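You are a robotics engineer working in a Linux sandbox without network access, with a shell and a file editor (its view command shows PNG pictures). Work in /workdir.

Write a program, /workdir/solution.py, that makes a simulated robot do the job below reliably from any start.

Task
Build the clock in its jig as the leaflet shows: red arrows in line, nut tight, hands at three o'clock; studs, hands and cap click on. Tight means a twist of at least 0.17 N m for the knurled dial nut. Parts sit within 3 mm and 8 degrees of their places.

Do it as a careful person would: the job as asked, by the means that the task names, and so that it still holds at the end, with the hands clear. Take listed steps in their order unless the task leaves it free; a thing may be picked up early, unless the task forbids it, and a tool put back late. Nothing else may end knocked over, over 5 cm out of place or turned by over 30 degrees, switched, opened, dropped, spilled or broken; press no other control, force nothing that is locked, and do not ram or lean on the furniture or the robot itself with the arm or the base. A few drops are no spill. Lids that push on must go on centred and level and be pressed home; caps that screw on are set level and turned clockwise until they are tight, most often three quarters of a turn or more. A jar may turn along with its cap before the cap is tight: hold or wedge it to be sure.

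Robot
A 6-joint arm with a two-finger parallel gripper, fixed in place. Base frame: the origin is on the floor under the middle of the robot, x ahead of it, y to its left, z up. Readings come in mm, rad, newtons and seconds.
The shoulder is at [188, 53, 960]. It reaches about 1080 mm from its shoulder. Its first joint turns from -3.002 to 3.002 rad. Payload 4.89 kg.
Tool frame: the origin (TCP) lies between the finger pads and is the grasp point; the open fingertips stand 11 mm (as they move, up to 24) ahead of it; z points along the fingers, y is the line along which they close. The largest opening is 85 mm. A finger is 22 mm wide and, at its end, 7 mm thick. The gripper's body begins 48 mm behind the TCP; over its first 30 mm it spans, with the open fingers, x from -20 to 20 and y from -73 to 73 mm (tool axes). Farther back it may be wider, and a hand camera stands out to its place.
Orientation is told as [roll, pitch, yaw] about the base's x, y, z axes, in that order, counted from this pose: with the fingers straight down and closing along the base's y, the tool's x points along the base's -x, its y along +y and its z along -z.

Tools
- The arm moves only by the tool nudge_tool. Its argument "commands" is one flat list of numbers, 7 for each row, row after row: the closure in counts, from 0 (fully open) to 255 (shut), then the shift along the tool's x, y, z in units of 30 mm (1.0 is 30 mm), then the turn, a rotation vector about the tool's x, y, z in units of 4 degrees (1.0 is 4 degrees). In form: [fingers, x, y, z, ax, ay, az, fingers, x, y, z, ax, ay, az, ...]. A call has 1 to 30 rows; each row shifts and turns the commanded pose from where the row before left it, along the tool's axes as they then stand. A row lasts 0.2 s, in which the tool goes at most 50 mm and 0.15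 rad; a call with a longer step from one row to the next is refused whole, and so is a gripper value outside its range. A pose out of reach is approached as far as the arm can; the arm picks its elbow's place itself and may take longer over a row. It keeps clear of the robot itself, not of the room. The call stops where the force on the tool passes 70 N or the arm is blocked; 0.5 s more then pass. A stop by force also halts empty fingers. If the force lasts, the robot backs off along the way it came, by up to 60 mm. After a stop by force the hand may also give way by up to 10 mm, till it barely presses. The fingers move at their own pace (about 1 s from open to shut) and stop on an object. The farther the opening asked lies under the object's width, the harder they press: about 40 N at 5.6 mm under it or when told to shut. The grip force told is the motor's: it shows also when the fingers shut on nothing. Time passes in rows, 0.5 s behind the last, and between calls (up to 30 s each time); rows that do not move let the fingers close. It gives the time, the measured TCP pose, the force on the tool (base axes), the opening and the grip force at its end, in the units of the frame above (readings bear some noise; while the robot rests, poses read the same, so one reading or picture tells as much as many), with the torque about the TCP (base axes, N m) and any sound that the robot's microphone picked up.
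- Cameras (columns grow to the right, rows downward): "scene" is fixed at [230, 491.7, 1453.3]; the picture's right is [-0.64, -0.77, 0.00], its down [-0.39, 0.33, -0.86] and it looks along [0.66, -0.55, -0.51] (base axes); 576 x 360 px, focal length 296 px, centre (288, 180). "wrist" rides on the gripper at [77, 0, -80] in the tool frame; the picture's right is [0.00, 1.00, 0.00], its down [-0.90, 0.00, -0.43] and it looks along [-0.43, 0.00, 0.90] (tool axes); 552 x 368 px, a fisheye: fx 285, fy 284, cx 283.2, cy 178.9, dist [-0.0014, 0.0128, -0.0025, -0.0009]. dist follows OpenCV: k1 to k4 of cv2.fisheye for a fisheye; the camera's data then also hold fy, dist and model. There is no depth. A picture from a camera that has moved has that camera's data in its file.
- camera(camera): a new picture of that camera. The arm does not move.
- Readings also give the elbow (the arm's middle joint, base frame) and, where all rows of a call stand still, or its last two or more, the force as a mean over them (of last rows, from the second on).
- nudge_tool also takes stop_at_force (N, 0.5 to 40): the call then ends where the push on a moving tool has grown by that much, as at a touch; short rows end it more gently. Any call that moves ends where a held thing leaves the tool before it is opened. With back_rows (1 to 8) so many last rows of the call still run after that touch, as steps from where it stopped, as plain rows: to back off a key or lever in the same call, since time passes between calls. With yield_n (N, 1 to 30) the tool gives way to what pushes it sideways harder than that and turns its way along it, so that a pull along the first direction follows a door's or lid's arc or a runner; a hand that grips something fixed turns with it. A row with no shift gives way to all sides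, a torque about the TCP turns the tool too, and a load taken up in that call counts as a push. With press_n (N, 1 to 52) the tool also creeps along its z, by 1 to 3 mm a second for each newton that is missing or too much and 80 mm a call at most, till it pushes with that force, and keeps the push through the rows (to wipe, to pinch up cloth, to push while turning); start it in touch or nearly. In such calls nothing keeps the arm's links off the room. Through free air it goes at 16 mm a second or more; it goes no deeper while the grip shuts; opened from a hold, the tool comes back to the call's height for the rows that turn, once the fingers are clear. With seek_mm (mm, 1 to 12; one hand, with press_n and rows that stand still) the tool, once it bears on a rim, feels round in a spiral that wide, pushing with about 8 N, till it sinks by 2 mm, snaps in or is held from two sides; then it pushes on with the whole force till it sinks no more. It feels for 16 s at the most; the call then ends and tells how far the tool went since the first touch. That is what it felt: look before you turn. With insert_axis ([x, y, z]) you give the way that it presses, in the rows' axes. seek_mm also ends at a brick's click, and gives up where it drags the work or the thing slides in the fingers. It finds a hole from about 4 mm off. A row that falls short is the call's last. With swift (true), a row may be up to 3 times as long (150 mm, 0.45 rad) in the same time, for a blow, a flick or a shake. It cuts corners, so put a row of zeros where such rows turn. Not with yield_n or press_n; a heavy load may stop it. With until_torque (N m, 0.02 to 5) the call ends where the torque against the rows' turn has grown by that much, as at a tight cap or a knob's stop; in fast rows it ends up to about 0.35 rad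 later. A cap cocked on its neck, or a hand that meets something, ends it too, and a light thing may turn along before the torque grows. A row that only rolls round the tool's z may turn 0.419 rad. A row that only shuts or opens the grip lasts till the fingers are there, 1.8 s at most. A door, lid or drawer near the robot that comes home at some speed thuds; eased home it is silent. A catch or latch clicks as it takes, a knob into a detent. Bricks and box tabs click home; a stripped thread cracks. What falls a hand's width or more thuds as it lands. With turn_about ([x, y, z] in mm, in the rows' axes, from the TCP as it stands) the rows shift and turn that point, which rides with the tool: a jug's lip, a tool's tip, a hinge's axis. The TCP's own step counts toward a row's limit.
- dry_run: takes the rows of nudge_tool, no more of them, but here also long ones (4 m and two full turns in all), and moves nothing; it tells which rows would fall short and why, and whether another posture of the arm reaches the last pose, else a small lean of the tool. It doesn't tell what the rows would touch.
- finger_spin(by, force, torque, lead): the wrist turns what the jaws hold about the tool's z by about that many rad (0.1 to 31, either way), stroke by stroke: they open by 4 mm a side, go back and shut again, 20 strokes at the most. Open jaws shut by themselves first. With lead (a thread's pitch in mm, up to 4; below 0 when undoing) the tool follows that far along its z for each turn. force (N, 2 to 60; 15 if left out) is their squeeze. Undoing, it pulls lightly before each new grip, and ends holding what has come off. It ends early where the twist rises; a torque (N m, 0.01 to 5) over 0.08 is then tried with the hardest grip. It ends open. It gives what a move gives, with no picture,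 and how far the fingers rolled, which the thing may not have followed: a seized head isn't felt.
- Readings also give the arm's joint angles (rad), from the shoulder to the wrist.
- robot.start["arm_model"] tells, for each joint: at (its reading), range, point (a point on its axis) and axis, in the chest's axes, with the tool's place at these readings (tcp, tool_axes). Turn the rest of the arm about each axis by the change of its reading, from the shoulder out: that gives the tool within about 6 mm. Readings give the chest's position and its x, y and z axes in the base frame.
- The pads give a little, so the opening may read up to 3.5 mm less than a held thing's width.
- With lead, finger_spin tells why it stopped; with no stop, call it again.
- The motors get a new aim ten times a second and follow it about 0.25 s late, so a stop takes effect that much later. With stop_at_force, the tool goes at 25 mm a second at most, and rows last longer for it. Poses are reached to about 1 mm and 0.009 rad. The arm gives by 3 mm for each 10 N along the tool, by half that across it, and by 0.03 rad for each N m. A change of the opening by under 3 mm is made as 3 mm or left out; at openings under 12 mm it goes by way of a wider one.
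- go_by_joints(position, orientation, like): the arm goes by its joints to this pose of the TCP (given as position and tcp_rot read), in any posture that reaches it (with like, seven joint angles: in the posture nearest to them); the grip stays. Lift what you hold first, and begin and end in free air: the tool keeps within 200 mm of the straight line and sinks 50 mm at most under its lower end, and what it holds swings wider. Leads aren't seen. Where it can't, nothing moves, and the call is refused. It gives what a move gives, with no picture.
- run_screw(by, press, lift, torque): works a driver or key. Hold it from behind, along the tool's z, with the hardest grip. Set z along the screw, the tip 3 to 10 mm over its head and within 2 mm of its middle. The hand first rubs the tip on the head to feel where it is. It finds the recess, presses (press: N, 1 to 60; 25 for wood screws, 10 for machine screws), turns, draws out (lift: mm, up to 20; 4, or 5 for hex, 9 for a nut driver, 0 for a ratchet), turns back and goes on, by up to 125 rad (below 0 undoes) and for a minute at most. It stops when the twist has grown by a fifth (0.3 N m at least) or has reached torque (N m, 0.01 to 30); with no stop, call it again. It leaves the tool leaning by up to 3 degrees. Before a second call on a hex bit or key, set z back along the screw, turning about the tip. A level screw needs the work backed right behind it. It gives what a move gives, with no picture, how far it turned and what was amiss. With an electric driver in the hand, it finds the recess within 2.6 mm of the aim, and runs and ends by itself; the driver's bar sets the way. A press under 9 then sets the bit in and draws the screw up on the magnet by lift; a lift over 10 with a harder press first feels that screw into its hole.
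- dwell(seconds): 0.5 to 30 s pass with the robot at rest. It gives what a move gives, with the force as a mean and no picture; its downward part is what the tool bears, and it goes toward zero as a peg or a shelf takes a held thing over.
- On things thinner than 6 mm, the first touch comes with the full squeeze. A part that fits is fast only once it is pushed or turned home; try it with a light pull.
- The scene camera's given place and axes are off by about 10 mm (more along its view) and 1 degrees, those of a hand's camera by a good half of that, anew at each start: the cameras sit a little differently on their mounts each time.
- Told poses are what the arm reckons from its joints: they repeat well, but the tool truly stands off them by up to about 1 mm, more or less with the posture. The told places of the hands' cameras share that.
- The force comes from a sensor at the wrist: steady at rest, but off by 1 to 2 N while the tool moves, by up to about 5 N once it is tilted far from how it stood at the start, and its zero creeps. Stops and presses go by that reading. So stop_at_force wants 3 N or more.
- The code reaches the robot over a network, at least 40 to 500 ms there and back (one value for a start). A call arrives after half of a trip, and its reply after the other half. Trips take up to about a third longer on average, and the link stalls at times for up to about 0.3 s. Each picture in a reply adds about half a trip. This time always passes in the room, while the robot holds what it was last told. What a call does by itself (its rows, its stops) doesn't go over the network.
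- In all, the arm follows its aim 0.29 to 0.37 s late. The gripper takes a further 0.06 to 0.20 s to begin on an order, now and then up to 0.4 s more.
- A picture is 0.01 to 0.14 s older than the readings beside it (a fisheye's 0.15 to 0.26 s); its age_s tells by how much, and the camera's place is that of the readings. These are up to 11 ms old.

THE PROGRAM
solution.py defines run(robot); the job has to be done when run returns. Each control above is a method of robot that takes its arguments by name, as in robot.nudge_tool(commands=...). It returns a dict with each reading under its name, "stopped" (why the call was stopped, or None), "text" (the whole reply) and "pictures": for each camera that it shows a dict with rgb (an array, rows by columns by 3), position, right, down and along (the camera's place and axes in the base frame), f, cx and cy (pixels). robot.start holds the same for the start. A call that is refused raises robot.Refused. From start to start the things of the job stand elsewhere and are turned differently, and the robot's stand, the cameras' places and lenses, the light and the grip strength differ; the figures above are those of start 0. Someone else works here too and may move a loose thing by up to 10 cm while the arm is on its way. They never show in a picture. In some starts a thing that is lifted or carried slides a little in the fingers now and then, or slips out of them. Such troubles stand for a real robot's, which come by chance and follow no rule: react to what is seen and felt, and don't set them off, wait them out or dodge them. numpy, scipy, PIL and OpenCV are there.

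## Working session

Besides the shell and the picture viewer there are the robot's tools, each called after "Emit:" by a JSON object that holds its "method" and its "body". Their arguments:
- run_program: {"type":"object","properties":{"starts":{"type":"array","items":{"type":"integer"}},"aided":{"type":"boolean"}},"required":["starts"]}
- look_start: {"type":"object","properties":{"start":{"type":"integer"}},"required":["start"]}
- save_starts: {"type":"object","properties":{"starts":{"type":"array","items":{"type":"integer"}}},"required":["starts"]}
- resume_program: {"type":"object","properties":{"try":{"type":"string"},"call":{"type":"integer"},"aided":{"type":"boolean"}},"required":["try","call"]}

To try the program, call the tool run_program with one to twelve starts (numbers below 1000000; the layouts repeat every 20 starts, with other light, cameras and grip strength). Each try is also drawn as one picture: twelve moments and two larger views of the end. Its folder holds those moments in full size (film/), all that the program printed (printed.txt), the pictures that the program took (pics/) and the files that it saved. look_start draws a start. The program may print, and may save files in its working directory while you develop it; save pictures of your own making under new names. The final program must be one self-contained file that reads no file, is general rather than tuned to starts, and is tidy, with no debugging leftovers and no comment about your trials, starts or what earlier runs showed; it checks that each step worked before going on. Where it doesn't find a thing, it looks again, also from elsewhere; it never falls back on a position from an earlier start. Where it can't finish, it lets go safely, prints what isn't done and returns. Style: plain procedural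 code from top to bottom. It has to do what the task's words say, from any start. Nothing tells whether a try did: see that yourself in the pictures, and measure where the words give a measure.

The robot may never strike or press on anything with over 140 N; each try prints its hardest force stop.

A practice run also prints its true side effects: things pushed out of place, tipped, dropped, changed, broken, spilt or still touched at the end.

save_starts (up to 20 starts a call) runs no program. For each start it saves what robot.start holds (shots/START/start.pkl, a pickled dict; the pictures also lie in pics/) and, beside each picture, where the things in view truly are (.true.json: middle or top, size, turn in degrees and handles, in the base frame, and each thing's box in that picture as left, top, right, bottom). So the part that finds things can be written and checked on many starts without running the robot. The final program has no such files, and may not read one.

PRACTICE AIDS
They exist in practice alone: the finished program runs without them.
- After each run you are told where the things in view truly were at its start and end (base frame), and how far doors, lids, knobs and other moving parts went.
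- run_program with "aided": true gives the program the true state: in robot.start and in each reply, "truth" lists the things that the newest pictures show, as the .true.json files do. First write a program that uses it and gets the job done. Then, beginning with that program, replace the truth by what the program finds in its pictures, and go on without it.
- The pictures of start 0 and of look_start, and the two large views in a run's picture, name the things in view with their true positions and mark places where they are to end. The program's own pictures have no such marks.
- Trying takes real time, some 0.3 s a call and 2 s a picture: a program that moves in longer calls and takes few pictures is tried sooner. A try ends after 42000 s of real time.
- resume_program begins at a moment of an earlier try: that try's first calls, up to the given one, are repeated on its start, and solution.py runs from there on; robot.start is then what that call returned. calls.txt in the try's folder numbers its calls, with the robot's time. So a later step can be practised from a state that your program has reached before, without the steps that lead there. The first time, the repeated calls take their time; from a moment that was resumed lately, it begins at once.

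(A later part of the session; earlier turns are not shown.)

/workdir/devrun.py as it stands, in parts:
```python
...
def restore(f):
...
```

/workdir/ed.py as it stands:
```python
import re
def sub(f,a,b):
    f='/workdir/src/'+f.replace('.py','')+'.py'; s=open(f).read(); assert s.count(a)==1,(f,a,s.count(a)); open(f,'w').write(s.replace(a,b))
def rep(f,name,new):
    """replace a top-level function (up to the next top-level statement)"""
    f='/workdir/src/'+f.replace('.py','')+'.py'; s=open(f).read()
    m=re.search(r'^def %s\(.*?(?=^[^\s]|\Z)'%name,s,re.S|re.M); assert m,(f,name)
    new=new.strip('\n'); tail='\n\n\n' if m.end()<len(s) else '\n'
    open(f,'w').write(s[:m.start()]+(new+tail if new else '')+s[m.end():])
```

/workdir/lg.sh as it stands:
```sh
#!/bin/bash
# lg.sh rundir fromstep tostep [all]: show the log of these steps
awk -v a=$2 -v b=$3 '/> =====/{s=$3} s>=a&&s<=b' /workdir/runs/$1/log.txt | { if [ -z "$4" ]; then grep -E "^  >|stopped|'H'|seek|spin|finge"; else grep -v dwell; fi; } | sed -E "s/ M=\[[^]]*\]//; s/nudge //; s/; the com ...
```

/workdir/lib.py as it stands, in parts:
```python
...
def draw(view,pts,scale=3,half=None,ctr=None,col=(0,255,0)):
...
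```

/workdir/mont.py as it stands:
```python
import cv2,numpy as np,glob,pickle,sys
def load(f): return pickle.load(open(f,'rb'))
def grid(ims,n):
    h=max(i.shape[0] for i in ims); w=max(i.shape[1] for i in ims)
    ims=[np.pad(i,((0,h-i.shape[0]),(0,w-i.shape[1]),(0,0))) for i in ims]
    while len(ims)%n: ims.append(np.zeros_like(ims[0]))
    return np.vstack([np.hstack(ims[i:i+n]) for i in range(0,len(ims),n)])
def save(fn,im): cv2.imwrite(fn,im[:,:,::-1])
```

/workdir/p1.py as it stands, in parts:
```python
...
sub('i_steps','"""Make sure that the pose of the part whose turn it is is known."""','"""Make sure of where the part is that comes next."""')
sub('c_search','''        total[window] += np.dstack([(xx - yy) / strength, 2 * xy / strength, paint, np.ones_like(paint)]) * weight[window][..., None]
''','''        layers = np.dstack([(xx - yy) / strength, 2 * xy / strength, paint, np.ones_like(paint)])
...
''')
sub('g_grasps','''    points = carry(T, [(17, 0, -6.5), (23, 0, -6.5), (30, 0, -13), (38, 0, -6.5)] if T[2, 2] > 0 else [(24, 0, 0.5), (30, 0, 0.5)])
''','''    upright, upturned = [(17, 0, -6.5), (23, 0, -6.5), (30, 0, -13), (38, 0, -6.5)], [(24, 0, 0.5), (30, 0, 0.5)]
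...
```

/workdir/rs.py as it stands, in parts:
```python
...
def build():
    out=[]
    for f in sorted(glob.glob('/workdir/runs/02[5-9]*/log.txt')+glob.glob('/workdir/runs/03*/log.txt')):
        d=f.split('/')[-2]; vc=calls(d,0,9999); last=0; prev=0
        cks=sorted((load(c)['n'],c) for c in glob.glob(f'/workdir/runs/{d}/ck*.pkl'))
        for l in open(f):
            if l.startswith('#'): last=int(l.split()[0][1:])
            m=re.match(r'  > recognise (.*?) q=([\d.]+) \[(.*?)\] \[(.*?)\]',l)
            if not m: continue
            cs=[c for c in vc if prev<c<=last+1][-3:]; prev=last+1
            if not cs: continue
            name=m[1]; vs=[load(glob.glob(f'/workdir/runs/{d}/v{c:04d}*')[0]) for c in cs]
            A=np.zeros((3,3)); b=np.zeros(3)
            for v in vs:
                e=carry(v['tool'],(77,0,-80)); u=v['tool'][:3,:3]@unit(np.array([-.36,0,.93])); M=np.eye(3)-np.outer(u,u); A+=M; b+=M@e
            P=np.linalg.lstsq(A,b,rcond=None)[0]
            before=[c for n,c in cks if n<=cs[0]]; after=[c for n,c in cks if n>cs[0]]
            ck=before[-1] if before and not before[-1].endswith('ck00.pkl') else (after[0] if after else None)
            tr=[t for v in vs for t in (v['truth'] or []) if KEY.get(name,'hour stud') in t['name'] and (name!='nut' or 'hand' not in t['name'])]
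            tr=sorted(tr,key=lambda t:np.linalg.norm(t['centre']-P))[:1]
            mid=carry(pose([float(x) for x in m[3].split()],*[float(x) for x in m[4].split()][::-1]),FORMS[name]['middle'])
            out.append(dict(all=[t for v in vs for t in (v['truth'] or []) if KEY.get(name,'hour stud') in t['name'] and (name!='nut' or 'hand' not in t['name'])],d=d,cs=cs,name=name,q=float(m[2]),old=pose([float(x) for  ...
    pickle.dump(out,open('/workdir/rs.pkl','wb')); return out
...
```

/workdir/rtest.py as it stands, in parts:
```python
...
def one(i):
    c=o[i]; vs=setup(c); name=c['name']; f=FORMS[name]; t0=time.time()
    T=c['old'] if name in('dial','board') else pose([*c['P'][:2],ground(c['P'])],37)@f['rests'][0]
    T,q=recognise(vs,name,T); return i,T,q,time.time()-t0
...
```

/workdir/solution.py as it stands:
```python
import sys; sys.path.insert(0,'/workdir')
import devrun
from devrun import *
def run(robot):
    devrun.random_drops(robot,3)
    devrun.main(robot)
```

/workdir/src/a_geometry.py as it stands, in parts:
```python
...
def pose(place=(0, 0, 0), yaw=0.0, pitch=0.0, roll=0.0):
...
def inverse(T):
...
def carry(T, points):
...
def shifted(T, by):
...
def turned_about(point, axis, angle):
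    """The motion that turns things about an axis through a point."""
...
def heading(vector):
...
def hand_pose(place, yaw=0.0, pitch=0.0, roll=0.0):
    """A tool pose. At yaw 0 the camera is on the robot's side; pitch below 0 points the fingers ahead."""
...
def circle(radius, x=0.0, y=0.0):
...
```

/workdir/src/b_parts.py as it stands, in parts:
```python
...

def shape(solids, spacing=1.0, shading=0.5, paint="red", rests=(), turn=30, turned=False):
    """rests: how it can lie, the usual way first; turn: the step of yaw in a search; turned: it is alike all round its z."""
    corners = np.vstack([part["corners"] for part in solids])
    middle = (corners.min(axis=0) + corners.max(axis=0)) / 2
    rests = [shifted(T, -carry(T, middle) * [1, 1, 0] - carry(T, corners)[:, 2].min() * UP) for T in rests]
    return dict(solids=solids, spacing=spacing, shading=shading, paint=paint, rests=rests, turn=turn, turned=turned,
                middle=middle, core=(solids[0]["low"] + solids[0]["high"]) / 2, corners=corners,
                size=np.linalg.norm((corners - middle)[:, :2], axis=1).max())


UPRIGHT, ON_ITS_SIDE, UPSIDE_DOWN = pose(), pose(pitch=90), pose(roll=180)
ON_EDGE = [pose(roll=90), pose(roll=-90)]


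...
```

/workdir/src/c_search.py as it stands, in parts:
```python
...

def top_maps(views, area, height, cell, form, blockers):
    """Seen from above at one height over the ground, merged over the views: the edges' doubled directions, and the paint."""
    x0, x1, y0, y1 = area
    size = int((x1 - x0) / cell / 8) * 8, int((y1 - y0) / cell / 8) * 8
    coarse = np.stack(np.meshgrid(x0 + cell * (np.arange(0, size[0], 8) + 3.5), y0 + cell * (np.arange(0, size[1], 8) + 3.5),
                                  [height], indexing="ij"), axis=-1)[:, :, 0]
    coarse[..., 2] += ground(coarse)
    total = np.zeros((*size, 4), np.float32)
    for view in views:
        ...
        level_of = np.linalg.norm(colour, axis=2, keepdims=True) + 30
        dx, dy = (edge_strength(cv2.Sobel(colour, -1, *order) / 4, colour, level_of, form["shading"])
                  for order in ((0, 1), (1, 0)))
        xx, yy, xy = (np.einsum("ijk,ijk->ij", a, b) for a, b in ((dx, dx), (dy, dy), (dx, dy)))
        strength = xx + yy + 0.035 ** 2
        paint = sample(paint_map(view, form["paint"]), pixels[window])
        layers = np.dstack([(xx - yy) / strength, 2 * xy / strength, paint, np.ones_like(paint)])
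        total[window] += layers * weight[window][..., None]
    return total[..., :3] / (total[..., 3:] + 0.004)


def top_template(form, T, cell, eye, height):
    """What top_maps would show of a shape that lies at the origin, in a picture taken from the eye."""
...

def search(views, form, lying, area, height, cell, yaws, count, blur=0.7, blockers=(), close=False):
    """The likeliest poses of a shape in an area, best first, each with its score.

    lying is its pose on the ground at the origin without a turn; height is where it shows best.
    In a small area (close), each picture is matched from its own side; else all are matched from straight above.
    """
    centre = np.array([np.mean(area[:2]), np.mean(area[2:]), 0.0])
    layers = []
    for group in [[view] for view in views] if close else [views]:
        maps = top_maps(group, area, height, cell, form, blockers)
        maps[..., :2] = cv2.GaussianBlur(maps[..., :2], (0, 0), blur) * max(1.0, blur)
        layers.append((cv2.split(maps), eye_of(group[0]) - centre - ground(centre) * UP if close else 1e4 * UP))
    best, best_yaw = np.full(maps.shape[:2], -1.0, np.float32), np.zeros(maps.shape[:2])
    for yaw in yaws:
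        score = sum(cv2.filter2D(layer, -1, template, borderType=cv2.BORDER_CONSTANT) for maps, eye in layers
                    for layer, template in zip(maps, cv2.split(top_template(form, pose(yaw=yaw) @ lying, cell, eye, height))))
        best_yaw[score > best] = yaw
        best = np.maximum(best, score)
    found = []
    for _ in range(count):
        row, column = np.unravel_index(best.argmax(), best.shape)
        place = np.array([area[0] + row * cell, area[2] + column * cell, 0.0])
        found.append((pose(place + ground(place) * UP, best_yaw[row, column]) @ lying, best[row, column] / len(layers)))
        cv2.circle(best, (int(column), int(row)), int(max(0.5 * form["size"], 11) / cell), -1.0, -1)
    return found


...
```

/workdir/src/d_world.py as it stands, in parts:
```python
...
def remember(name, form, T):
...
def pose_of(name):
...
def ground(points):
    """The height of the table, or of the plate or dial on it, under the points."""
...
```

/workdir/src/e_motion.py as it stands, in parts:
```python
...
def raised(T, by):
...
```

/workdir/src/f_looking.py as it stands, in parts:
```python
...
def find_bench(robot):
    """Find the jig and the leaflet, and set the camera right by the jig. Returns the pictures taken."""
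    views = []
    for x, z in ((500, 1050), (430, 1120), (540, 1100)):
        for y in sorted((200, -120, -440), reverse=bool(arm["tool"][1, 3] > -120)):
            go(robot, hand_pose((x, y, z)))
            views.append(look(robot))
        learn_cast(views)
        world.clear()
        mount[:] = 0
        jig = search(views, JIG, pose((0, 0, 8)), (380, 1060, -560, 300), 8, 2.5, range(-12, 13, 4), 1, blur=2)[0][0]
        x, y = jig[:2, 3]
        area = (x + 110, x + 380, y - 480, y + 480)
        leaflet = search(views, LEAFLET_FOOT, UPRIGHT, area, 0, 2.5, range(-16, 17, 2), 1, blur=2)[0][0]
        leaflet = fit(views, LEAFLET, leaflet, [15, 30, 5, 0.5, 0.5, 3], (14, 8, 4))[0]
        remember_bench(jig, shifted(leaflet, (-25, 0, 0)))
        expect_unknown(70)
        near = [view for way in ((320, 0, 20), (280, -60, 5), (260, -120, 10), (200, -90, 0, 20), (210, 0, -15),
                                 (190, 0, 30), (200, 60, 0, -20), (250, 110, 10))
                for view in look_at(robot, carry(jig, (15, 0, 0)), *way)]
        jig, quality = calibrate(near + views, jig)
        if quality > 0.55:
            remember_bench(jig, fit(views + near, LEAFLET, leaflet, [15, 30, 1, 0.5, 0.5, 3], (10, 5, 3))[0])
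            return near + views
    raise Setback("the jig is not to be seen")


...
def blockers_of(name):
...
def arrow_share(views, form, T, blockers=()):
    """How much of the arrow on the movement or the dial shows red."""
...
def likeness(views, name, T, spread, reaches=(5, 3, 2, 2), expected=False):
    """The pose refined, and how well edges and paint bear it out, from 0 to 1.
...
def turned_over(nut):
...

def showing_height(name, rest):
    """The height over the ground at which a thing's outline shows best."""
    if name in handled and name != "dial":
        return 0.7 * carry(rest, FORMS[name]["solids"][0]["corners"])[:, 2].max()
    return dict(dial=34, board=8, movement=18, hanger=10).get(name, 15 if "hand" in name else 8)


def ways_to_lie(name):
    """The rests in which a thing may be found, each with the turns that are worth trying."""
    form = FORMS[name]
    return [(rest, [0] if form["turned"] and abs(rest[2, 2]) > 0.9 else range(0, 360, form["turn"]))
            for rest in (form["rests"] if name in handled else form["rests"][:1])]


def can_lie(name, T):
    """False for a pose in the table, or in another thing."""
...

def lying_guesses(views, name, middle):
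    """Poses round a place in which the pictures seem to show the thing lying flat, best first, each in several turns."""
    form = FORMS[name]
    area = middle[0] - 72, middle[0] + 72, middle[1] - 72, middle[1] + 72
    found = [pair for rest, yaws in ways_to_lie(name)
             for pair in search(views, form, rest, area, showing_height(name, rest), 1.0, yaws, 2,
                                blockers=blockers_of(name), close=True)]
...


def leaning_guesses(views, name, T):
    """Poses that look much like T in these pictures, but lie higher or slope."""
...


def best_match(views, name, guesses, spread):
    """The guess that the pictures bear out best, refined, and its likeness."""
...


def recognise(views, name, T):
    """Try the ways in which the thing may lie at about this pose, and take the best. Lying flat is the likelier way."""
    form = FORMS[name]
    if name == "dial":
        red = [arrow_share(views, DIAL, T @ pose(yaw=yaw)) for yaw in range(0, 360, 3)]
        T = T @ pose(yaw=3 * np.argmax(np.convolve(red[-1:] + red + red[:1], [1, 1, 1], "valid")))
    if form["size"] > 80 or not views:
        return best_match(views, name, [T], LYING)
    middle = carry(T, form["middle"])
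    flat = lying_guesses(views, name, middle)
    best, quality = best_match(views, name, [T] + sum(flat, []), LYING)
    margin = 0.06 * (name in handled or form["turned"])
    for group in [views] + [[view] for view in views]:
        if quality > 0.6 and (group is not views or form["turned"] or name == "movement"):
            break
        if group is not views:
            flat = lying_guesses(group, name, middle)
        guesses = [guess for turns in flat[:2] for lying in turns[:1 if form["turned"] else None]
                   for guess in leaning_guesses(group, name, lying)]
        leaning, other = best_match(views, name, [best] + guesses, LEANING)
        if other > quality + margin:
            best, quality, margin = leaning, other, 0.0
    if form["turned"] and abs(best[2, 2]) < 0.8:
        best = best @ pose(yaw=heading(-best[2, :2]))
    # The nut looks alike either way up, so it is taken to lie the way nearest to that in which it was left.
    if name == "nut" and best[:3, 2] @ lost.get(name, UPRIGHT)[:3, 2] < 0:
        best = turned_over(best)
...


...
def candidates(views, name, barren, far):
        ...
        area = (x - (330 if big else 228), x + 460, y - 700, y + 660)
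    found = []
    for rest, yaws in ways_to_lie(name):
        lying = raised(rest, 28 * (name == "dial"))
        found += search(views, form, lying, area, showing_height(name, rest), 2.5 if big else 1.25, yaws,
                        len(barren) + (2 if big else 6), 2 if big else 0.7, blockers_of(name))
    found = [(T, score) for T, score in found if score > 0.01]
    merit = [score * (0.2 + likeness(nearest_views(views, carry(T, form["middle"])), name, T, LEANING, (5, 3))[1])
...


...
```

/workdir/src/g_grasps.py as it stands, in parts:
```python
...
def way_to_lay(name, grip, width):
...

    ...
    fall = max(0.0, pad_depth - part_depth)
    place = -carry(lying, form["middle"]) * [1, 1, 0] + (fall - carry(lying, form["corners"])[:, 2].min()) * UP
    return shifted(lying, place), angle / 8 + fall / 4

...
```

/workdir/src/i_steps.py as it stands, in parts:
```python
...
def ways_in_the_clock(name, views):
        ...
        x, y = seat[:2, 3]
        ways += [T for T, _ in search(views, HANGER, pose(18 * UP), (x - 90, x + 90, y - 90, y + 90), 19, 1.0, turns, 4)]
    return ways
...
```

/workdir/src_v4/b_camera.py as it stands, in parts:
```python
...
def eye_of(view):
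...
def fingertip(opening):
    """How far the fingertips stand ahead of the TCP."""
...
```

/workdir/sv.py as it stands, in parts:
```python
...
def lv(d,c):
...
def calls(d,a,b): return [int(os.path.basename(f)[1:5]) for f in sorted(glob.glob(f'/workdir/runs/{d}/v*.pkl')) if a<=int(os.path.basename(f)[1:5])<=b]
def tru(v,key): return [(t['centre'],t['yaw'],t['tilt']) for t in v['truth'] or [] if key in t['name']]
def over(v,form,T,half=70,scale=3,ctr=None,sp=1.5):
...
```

```bash
cd /workdir && ./lg.sh 034_start231 2 2 | cut -c1-170 | tail -32
```

```text
 > ===== 2 seat_part hanger 776
 > sits_right hanger False [529.99 -488.84 744.55] [-0.4 -22.9 149.4]
 > best_grasp hanger room 4.0 cost 0.4 exact True tool [0.3 0.9 -30.7]
 > sight_again hanger q=0.64 moved [-0.14 -0.06 0.13] 0.1 -> [529.85 -488.9 744.67] [-0.4 -22.8 149.4]
 > descend left 0.5
 > check_grip hanger q=1 [3.27 0.07 21.62] [-179.7 20.9 -0.]
 > DROP hanger [653.56 -211.11 821.07] [2.5 -1. 6.5]
 > RECOVER 338
 > track jig q=0.72 [659.14 -199.66 748.18] [0. -0. 0.]
 > track movement q=0.63 [658.83 -199.54 747.09] [-0.1 0.2 -0.2]
 > track jig q=0.73 [659.16 -199.82 748.22] [-0. -0. 0.]
 > track movement q=0.67 [658.81 -199.68 746.85] [-0.1 0.2 -0.3]
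 > look_at_seat hanger none
 > recognise hanger q=0.28 [631.04 -201.69 759.34] [-89.9 0.1 89.7]
 > recognise hanger q=0.24 [630.69 -184.94 760.45] [-90.2 -0.1 -90.2]
 > recognise hanger q=0.22 [630.99 -201.6 758.92] [-90. 0. 90.1]
 > recognise hanger q=0.23 [628.56 -214.36 758.53] [89.9 0.1 89.8]
 > recognise hanger q=0.24 [618.47 -173.75 759.95] [90. 0. -101.]
 > recognise hanger q=0.23 [631.57 -194.32 759.17] [89.9 0. -89.6]
 > recognise hanger q=0.21 [862.71 -230.06 751.54] [90.1 0.1 -110.3]
 > recognise hanger q=0.36 [630.22 -203.58 758.51] [-90.1 0.1 89.8]
 > recognise hanger q=0.26 [629.04 -184.41 759.29] [-89.9 0.1 -90.2]
 > recognise hanger q=0.22 [866.09 -266.24 765.88] [84.6 16.7 81.3]
 > recognise hanger q=0.26 [845.44 -378.55 769.67] [83. -1.1 -92.9]
 > track jig q=0.75 [659.21 -199.84 748.2] [-0. -0. 0.]
 > track movement q=0.67 [658.87 -199.73 746.96] [-0.1 0.2 -0.2]
 > look_at_seat hanger none
```

```bash
cd /workdir && python3 - <<'E'
from sv import *
ims=[]
d='034_start233'; cs=calls(d,286,400); print(cs)
for c in (288,313):
    c=min(cs,key=lambda k:abs(k-c)); v=lv(d,c); print(c,tru(v,'hanger')); ims.append(over(v,HANGER,pose([957.44,-612.4,745.32],174,-22.7),90,2.5))
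d='034_start231'; cs=calls(d,338,380); print(cs)
for c in cs[:4]:
    v=lv(d,c); print(c,tru(v,'hanger')); ims.append(draw(v,np.zeros((0,3)),2.5,90,np.array([682,-224,766.])))
save('t.png',grid(ims,3))
restore('runs/034_start233/ck02.pkl'); remember('hanger',HANGER,pose([957.44,-612.4,745.32],174,-22.7))
T=hand_pose([908.4,-607.3,776.3],173.6,55); Hi=inverse(pose_of('hanger'))
print('tool z',T[:3,2]); 
for x in (-11,11):
    for z in (fingertip(24),fingertip(24)-37): print(x,z,carry(T,(x,0,z)),carry(Hi@T,(x,0,z)))
print(carry(pose_of('hanger'),[(-12,0,0),(29,0,1.5),(29,0,-17),(52,0,-17)]))
E
```

```text
[288, 298, 301, 304, 307, 310, 313, 316, 320, 329, 332, 335, 338, 341, 344, 347, 351, 360, 363, 366, 369, 372, 375, 378, 383, 386, 389, 392, 395, 398]
288 [([936.0, -609.0, 745.0], 84.0, 22)]
313 [([936.0, -609.0, 745.0], 84.0, 22)]
[344, 347, 350, 353, 356, 359, 362, 365, 368, 371, 374, 377, 380]
344 [([682.0, -224.0, 766.0], -18.0, 47)]
347 [([682.0, -224.0, 766.0], -18.0, 47)]
350 [([682.0, -224.0, 766.0], -18.0, 47)]
353 [([682.0, -224.0, 766.0], -18.0, 47)]
tool z [ 0.81 -0.09 -0.57]
-11 24.042716071254425 [ 921.7  -608.79  753.5 ] [36.29  0.15 -6.32]
-11 -12.957283928745575 [ 891.58 -605.41  774.72] [72.44 -0.06  1.57]
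11 24.042716071254425 [ 934.24 -610.2   771.52] [31.61  0.24 15.18]
11 -12.957283928745575 [ 904.12 -606.82  792.74] [67.76  0.02 23.06]
[[ 968.45 -613.56  740.69]
 [ 931.41 -609.66  757.9 ]
 [ 924.31 -608.92  740.83]
 [ 903.21 -606.7   749.7 ]]
```

View /workdir/t.png

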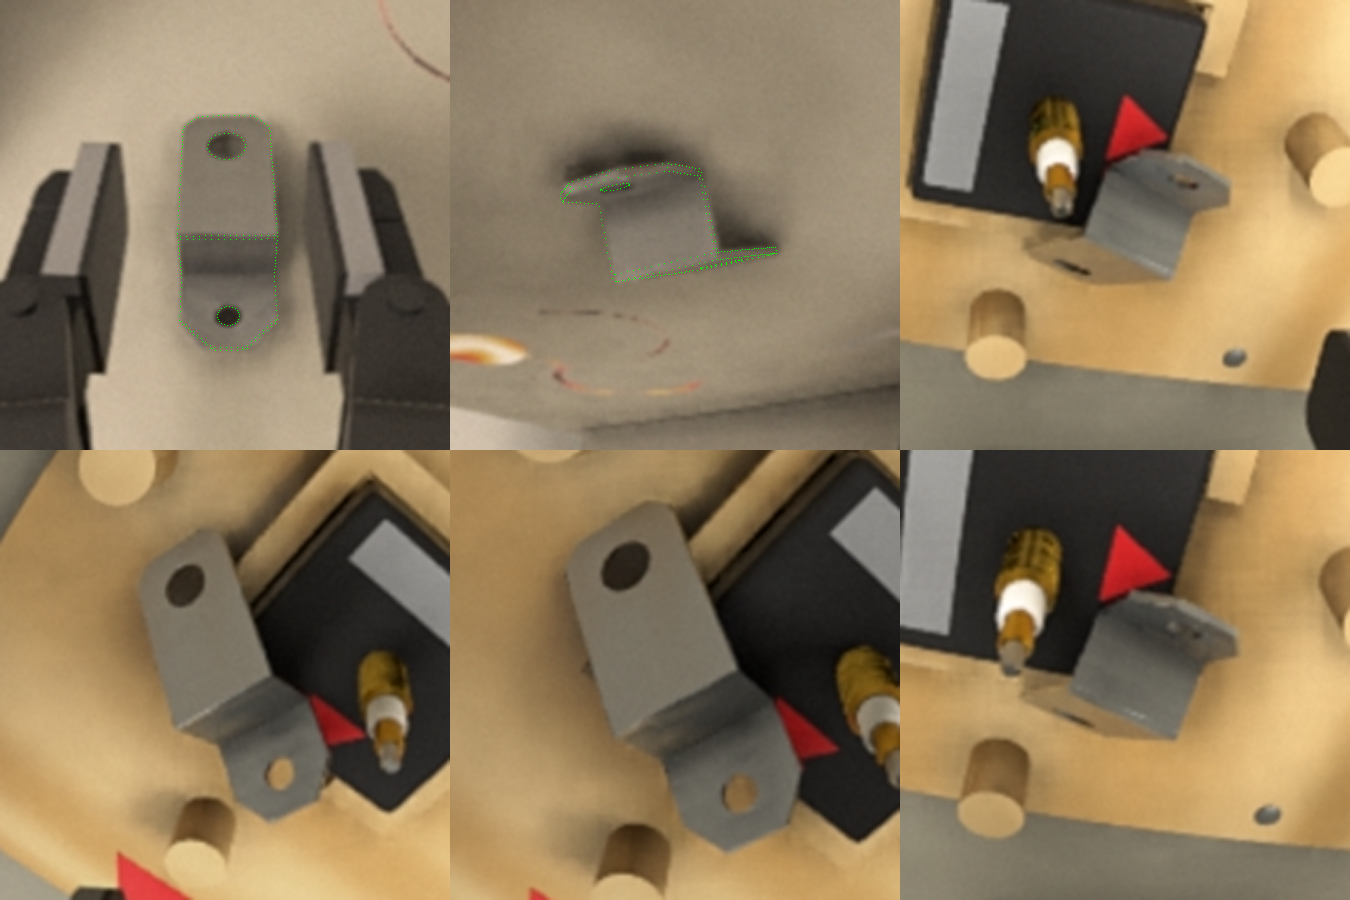

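```bash
cd /workdir && python3 - <<'E'
from ed import *
rep('b_parts','shape','''
def shape(solids, spacing=1.0, shading=0.5, paint="red", rests=(), turn=30, turned=False):
    """rests: how it can lie, the usual way first; turn: the step of yaw in a search; turned: it is alike all round its z."""
    corners = np.vstack([part["corners"] for part in solids])
    middle, core = (corners.min(axis=0) + corners.max(axis=0)) / 2, (solids[0]["low"] + solids[0]["high"]) / 2
    return dict(solids=solids, spacing=spacing, shading=shading, paint=paint, rests=rests, turn=turn, turned=turned,
                middle=middle, core=core, corners=corners, size=np.linalg.norm((corners - middle)[:, :2], axis=1).max())


def grounded(form, T):
    """The pose shifted so that the shape lies on the plane z = 0, with its middle over the origin."""
    return shifted(T, -carry(T, form["middle"]) * [1, 1, 0] - carry(T, form["corners"])[:, 2].min() * UP)
''')
sub('g_grasps','''    place = -carry(lying, form["middle"]) * [1, 1, 0] + (fall - carry(lying, form["corners"])[:, 2].min()) * UP
    return shifted(lying, place), angle''','''    return raised(grounded(form, lying), fall), angle''')
rep('c_search','search','''
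def search(views, form, lying, area, height, cell, yaws, count, blur=0.7, blockers=(), lifts=None):
    """The likeliest poses of a shape in an area, best first, each with its score.

    lying is its pose on the ground at the origin without a turn; height is where it shows best. All pictures
    are matched as if taken from straight above. With lifts, the heights by which the shape may lie higher,
    each is matched from its own side, which holds for a small area only.
    """
    return best_places(pictures_from_above(views, form, area, height, cell, blur, blockers, lifts is not None),
                       form, lying, area, height, cell, yaws, count, lifts or [0])
''')
rep('c_search','search','''
def search(views, form, ways, area, cell, count, blur=0.7, blockers=(), lifts=None):
    """The likeliest poses of a shape in an area, so many for each way to lie, best first and with their scores.

    A way is a pose on the ground at the origin, the height at which it shows best, and the yaws to try.
    The pictures are matched as if all were taken from straight above. With lifts, the heights by which the shape
    may lie higher, each is matched from its own side; that holds in a small area only.
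    """
    corner, centre = np.array([area[0], area[2], 0.0]), np.array([np.mean(area[:2]), np.mean(area[2:]), 0.0])
    centre[2] = ground(centre)
    groups = [([view], eye_of(view) - centre) for view in views] if lifts else [(views, 1e4 * UP)]
    maps, found = {}, []
    for lying, height, yaws in ways:
        if height not in maps:
            maps[height] = [top_maps(group, area, height, cell, form, blur, blockers) for group, _ in groups]
        trials, best, best_trial = list(product(yaws, lifts or [0])), -1.0, 0
        for number, (yaw, lift) in enumerate(trials):
            if lift == trials[0][1]:
                scores = [match(layers, top_template(form, pose(yaw=yaw) @ lying, cell, eye, height))
                          for layers, (_, eye) in zip(maps[height], groups)]
            score = sum(scaled_about(one, (eye + centre - corner)[:2] / cell, 1 - lift / (eye[2] - height))
                        for one, (_, eye) in zip(scores, groups)) / len(groups)
            best, best_trial = np.maximum(best, score), np.where(score > best, number, best_trial)
        for _ in range(count):
            row, column = np.unravel_index(best.argmax(), best.shape)
            place, (yaw, lift) = corner + [row * cell, column * cell, 0], trials[best_trial[row, column]]
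            found.append((pose(place + (ground(place) + lift) * UP, yaw) @ lying, best[row, column]))
            cv2.circle(best, (int(column), int(row)), int(max(0.5 * form["size"], 11) / cell), -1.0, -1)
    return sorted(found, key=lambda pair: -pair[1])
''')
sub('c_search','''def search(views''','''def match(layers, template):
    return sum(cv2.filter2D(layer, -1, part, borderType=cv2.BORDER_CONSTANT) for layer, part in zip(layers, cv2.split(template)))


def scaled_about(image, point, scale):
    if scale == 1:
        return image
    return cv2.warpAffine(image, np.c_[scale * np.eye(2), (1 - scale) * point[::-1]], image.shape[::-1])


def search(views''')
sub('c_search','def top_maps(views, area, height, cell, form, blockers):','def top_maps(views, area, height, cell, form, blur, blockers):')
sub('c_search','''    return total[..., :3] / (total[..., 3:] + 0.004)''','''    *edges, paint = cv2.split(total[..., :3] / (total[..., 3:] + 0.004))
    return [cv2.GaussianBlur(layer, (0, 0), blur) * max(1.0, blur) for layer in edges] + [paint]''')
sub('f_looking','''search(views, JIG, pose((0, 0, 8)), (380, 1060, -560, 300), 8, 2.5, range(-12, 13, 4), 1, blur=2)[0][0]''',
 '''search(views, JIG, [(pose(8 * UP), 8, range(-12, 13, 4))], (380, 1060, -560, 300), 2.5, 1, blur=2)[0][0]''')
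sub('f_looking','''search(views, LEAFLET_FOOT, UPRIGHT, area, 0, 2.5, range(-16, 17, 2), 1, blur=2)[0][0]''',
 '''search(views, LEAFLET_FOOT, [(UPRIGHT, 0, range(-16, 17, 2))], area, 2.5, 1, blur=2)[0][0]''')
sub('i_steps','''search(views, HANGER, pose(18 * UP), (x - 90, x + 90, y - 90, y + 90), 19, 1.0, turns, 4)]''','''search(views, HANGER, [(pose(18 * UP), 19, turns)], (x - 90, x + 90, y - 90, y + 90), 1.0, 4)]''')
rep('f_looking','showing_height','')
rep('f_looking','ways_to_lie','''
def way_to_lie(name, T):
    """For a search: the thing on the ground this way up, the height at which it shows best, and the yaws worth trying."""
    form = FORMS[name]
    T = raised(grounded(form, T), 28 * (name == "dial"))
    height = dict(dial=34, board=8, movement=18, hanger=10).get(name, 15 if "hand" in name else 8)
    if name in handled and name != "dial":
        height = 3 * round(0.7 * carry(T, form["solids"][0]["corners"])[:, 2].max() / 3)
    return T, height, [0] if form["turned"] and abs(T[2, 2]) > 0.99 else range(0, 360, form["turn"])


def ways_to_lie(name):
    return [way_to_lie(name, T) for T in FORMS[name]["rests"][:None if name in handled else 1]]


def ways_to_lean(name):
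    """Every way up, in steps of 20 degrees; for a thing that has not been handled, those near its usual rest."""
    form = FORMS[name]
    sides = {tilt: 1 if form["turned"] else int(17 * np.sin(np.radians(tilt)) + 1) for tilt in range(0, 181, 20)}
    poses = [pose(pitch=tilt) @ pose(yaw=360 * side / count) for tilt, count in sides.items() for side in range(count)]
    return [(*way_to_lie(name, T)[:2], range(0, 360, 30 if form["turned"] else 12)) for T in poses
            if name in handled or T[2, :3] @ form["rests"][0][2, :3] > 0.9]
''')
rep('f_looking','lying_guesses','')
rep('f_looking','leaning_guesses','')
rep('f_looking','best_match','''
def best_match(views, name, guesses, spread, reaches):
    """The guess that the pictures bear out best, refined, and its likeness."""
    form = FORMS[name]
    turns = range(0, 360, 30 if form["turned"] else 90 if name == "movement" else 180 if form["size"] < 80 else 360)
    guesses += [turned_about(carry(T, form["middle"]), UP, turn) @ T for T in guesses[:3] for turn in turns[1:]]
    found = [likeness(views, name, guess, spread, reaches) for guess in guesses]
    found = [likeness(views, name, T, spread) for T, _ in sorted(found, key=lambda pair: -pair[1])[:6]]
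    return max([(T, quality * can_lie(name, T)) for T, quality in found], key=lambda pair: pair[1])
''')
rep('f_looking','recognise','''
def recognise(views, name, T):
    """Try the ways in which the thing may lie at about this pose, and take the best. Lying flat is the likelier way."""
    form = FORMS[name]
    if name == "dial":
        red = [arrow_share(views, DIAL, T @ pose(yaw=yaw)) for yaw in range(0, 360, 3)]
        T = T @ pose(yaw=3 * np.argmax(np.convolve(red[-1:] + red + red[:1], [1, 1, 1], "valid")))
    if form["size"] > 80 or not views:
        return best_match(views, name, [T], LYING, (7, 4))
    x, y, _ = carry(T, form["middle"])
    area, blockers = (x - 72, x + 72, y - 72, y + 72), blockers_of(name)
    found = search(views, form, ways_to_lie(name), area, 1.0, 2, 0.7, blockers, [0])
    best, quality = best_match(views, name, [guess for guess, _ in found] + [T], LYING, (7, 4))
    if quality < 0.62 or name == "hanger" or "hand" in name:
        found = search(views, form, ways_to_lean(name), area, 1.5, 1, 1.3, blockers, range(0, 22, 3)) if quality < 0.62 else []
        leaning, other = best_match(views, name, [guess for guess, _ in found[:20]] + [best], LEANING, (9, 6, 4))
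        if other > quality + 0.06 * (name in handled or form["turned"]):
            best, quality = leaning, other
    if form["turned"] and abs(best[2, 2]) < 0.8:
        best = best @ pose(yaw=heading(-best[2, :2]))
    # The nut looks alike either way up, so it is taken to lie the way nearest to that in which it was left.
    if name == "nut" and best[:3, 2] @ lost.get(name, UPRIGHT)[:3, 2] < 0:
        best = turned_over(best)
    return best, quality
''')
sub('f_looking','''    found = []
    for rest, yaws in ways_to_lie(name):
        lying = raised(rest, 28 * (name == "dial"))
        found += search(views, form, lying, area, showing_height(name, rest), 2.5 if big else 1.25, yaws,
                        len(barren) + (2 if big else 6), 2 if big else 0.7, blockers_of(name))
    found = [(T, score) for T, score in found if score > 0.01]''','''    cell, count, blur = (2.5, 2, 2) if big else (1.25, 6, 0.7)
    found = search(views, form, ways_to_lie(name), area, cell, len(barren) + count, blur, blockers_of(name))
    found = [(T, score) for T, score in found if score > 0.01]''')
s=open('rtest.py').read().replace("@f['rests'][0]","@grounded(f,f['rests'][0])"); open('rtest.py','w').write(s)
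s=open('rs.py').read().replace("sorted(glob.glob('/workdir/runs/02[5-9]*/log.txt')+glob.glob('/workdir/runs/03*/log.txt'))","sorted(glob.glob('/workdir/runs/02[5-9]*/log.txt')+glob.glob('/workdir/runs/0[3-9]*/log.txt'))"); open('rs.py','w').write(s)
E
python3 rs.py > /dev/null; python3 - <<'E'
from rv import *
print(len(o)); print([(i,c['cs'][0],c['P'].round()) for i,c in enumerate(o) if c['d']=='034_start231' and c['name']=='hanger'])
E
```

```text
956
[(652, 165, array([ 512., -477.,  744.])), (657, 362, array([ 624., -191.,  760.])), (658, 371, array([ 662., -223.,  760.])), (659, 410, array([ 618., -208.,  760.])), (660, 419, array([ 576., -180.,  760.])), (661, 428, array([ 576., -162.,  760.])), (662, 492, array([ 577., -201.,  761.])), (663, 501, array([ 866., -229.,  753.])), (664, 510, array([ 578., -221.,  761.])), (665, 577, array([ 678., -180.,  760.])), (666, 586, array([ 861., -286.,  753.])), (667, 595, array([ 858., -376.,  753.]))]
```

```bash
cd /workdir && ls && wc -l src/* && cat build.py mk.sh rtest.py
```

```text
__pycache__
a.out
b.out
build.py
cal0.py
data.py
dev.py
devrun.py
dims.py
dry2.pkl
dry3.pkl
dryan.py
ed.py
estat.py
fallback_030.py
final.py
geo.py
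hist.py
lg.sh
lib.py
marg.py
mk.sh
mont.py
o1.txt
o2.txt
p1.py
pics
plan.py
pv.py
rs.pkl
rs.py
rstat.py
rtest.out
rtest.pkl
rtest.py
rtest2.py
runs
rv.py
sfit.py
shots
solution.py
src
src_v1
src_v2
src_v3
src_v4
start0
sv.py
t.png
t1.py
t2.py
t3.py
t4.py
t5.py
tcand.py
tg.py
tgrip.py
tplan.py
tplan2.py
v
  179 src/a_geometry.py
   69 src/b_camera.py
   79 src/b_parts.py
   90 src/c_fitting.py
  167 src/c_search.py
   60 src/d_arm.py
  115 src/d_world.py
  150 src/e_motion.py
  266 src/f_looking.py
  262 src/g_grasps.py
  254 src/h_handling.py
  352 src/i_steps.py
 2043 total
"""concatenate src into the single file"""
import glob,sys
head='''"""Builds the clock in its jig: movement, hanger, dial, nut, studs, hands and cap.

The wrist camera finds each part by matching its edges to a model of its shape. The arm's moves are
checked against what has been seen, parts are seated by feel, and each step is checked before the next.
"""

'''
body=head+'\n\n'.join(open(f).read().strip('\n')+'\n' for f in sorted(glob.glob('/workdir/src/[a-z]_*.py')))
open(sys.argv[1] if len(sys.argv)>1 else '/workdir/solution.py','w').write(body)
#!/bin/bash
# mk.sh [rundir ck [until [extra python]]] : write the dev solution.py; ck is 05 or R123
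if [ -z "$1" ]; then A=""; else A=",ck='/workdir/runs/$1/ck$2.pkl',until=${3:-99}"; python3 -c "
from mont import *
print('resume call',load('/workdir/runs/$1/ck$2.pkl')['n'])"; fi
printf "import sys; sys.path.insert(0,'/workdir')\nimport devrun\nfrom devrun import *\ndef run(robot):\n    ${4:-pass}\n    devrun.main(robot$A)\n" > /workdir/solution.py
import os; os.environ['OMP_NUM_THREADS']=os.environ['OPENBLAS_NUM_THREADS']='1'
from rstat import *
import multiprocessing as mp
cv2.setNumThreads(1)
def one(i):
    c=o[i]; vs=setup(c); name=c['name']; f=FORMS[name]; t0=time.time()
    T=c['old'] if name in('dial','board') else pose([*c['P'][:2],ground(c['P'])],37)@grounded(f,f['rests'][0])
    T,q=recognise(vs,name,T); return i,T,q,time.time()-t0
def report(R):
    for i,T,q,t in R:
        c=o[i]; e0,e1=err(c,c['old']),err(c,T); d=np.linalg.norm(carry(T-c['old'],FORMS[c['name']]['middle']))
        if c['aided']: odd=(e1<4.2 and q<.55) or (e1>=4.2 and (q>.36 or e0<4.2)) or (e0>4.2 and e1<4.2)
        else: odd=(c['q']>.5)!=(q>.5) or (q>.5 and d>1.5)
        if odd: print(i,c['d'][4:],c['name'],'old q %.2f e %.1f | new q %.2f e %.1f tilt %.0f'%(c['q'],e0,q,e1,tilt_of(T)),T[:3,3].round(),'%.0fs'%t)
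    print('time',np.percentile([r[3] for r in R],(50,90,100)))
if __name__=='__main__':
    ids=eval(sys.argv[1]); ids=[i for i in ids if o[i]['name']!='dial' or o[i]['survey']]
    with mp.Pool(2) as p: R=p.map(one,ids,1)
    pickle.dump(R,open('rtest.pkl','wb')); report(R)
```

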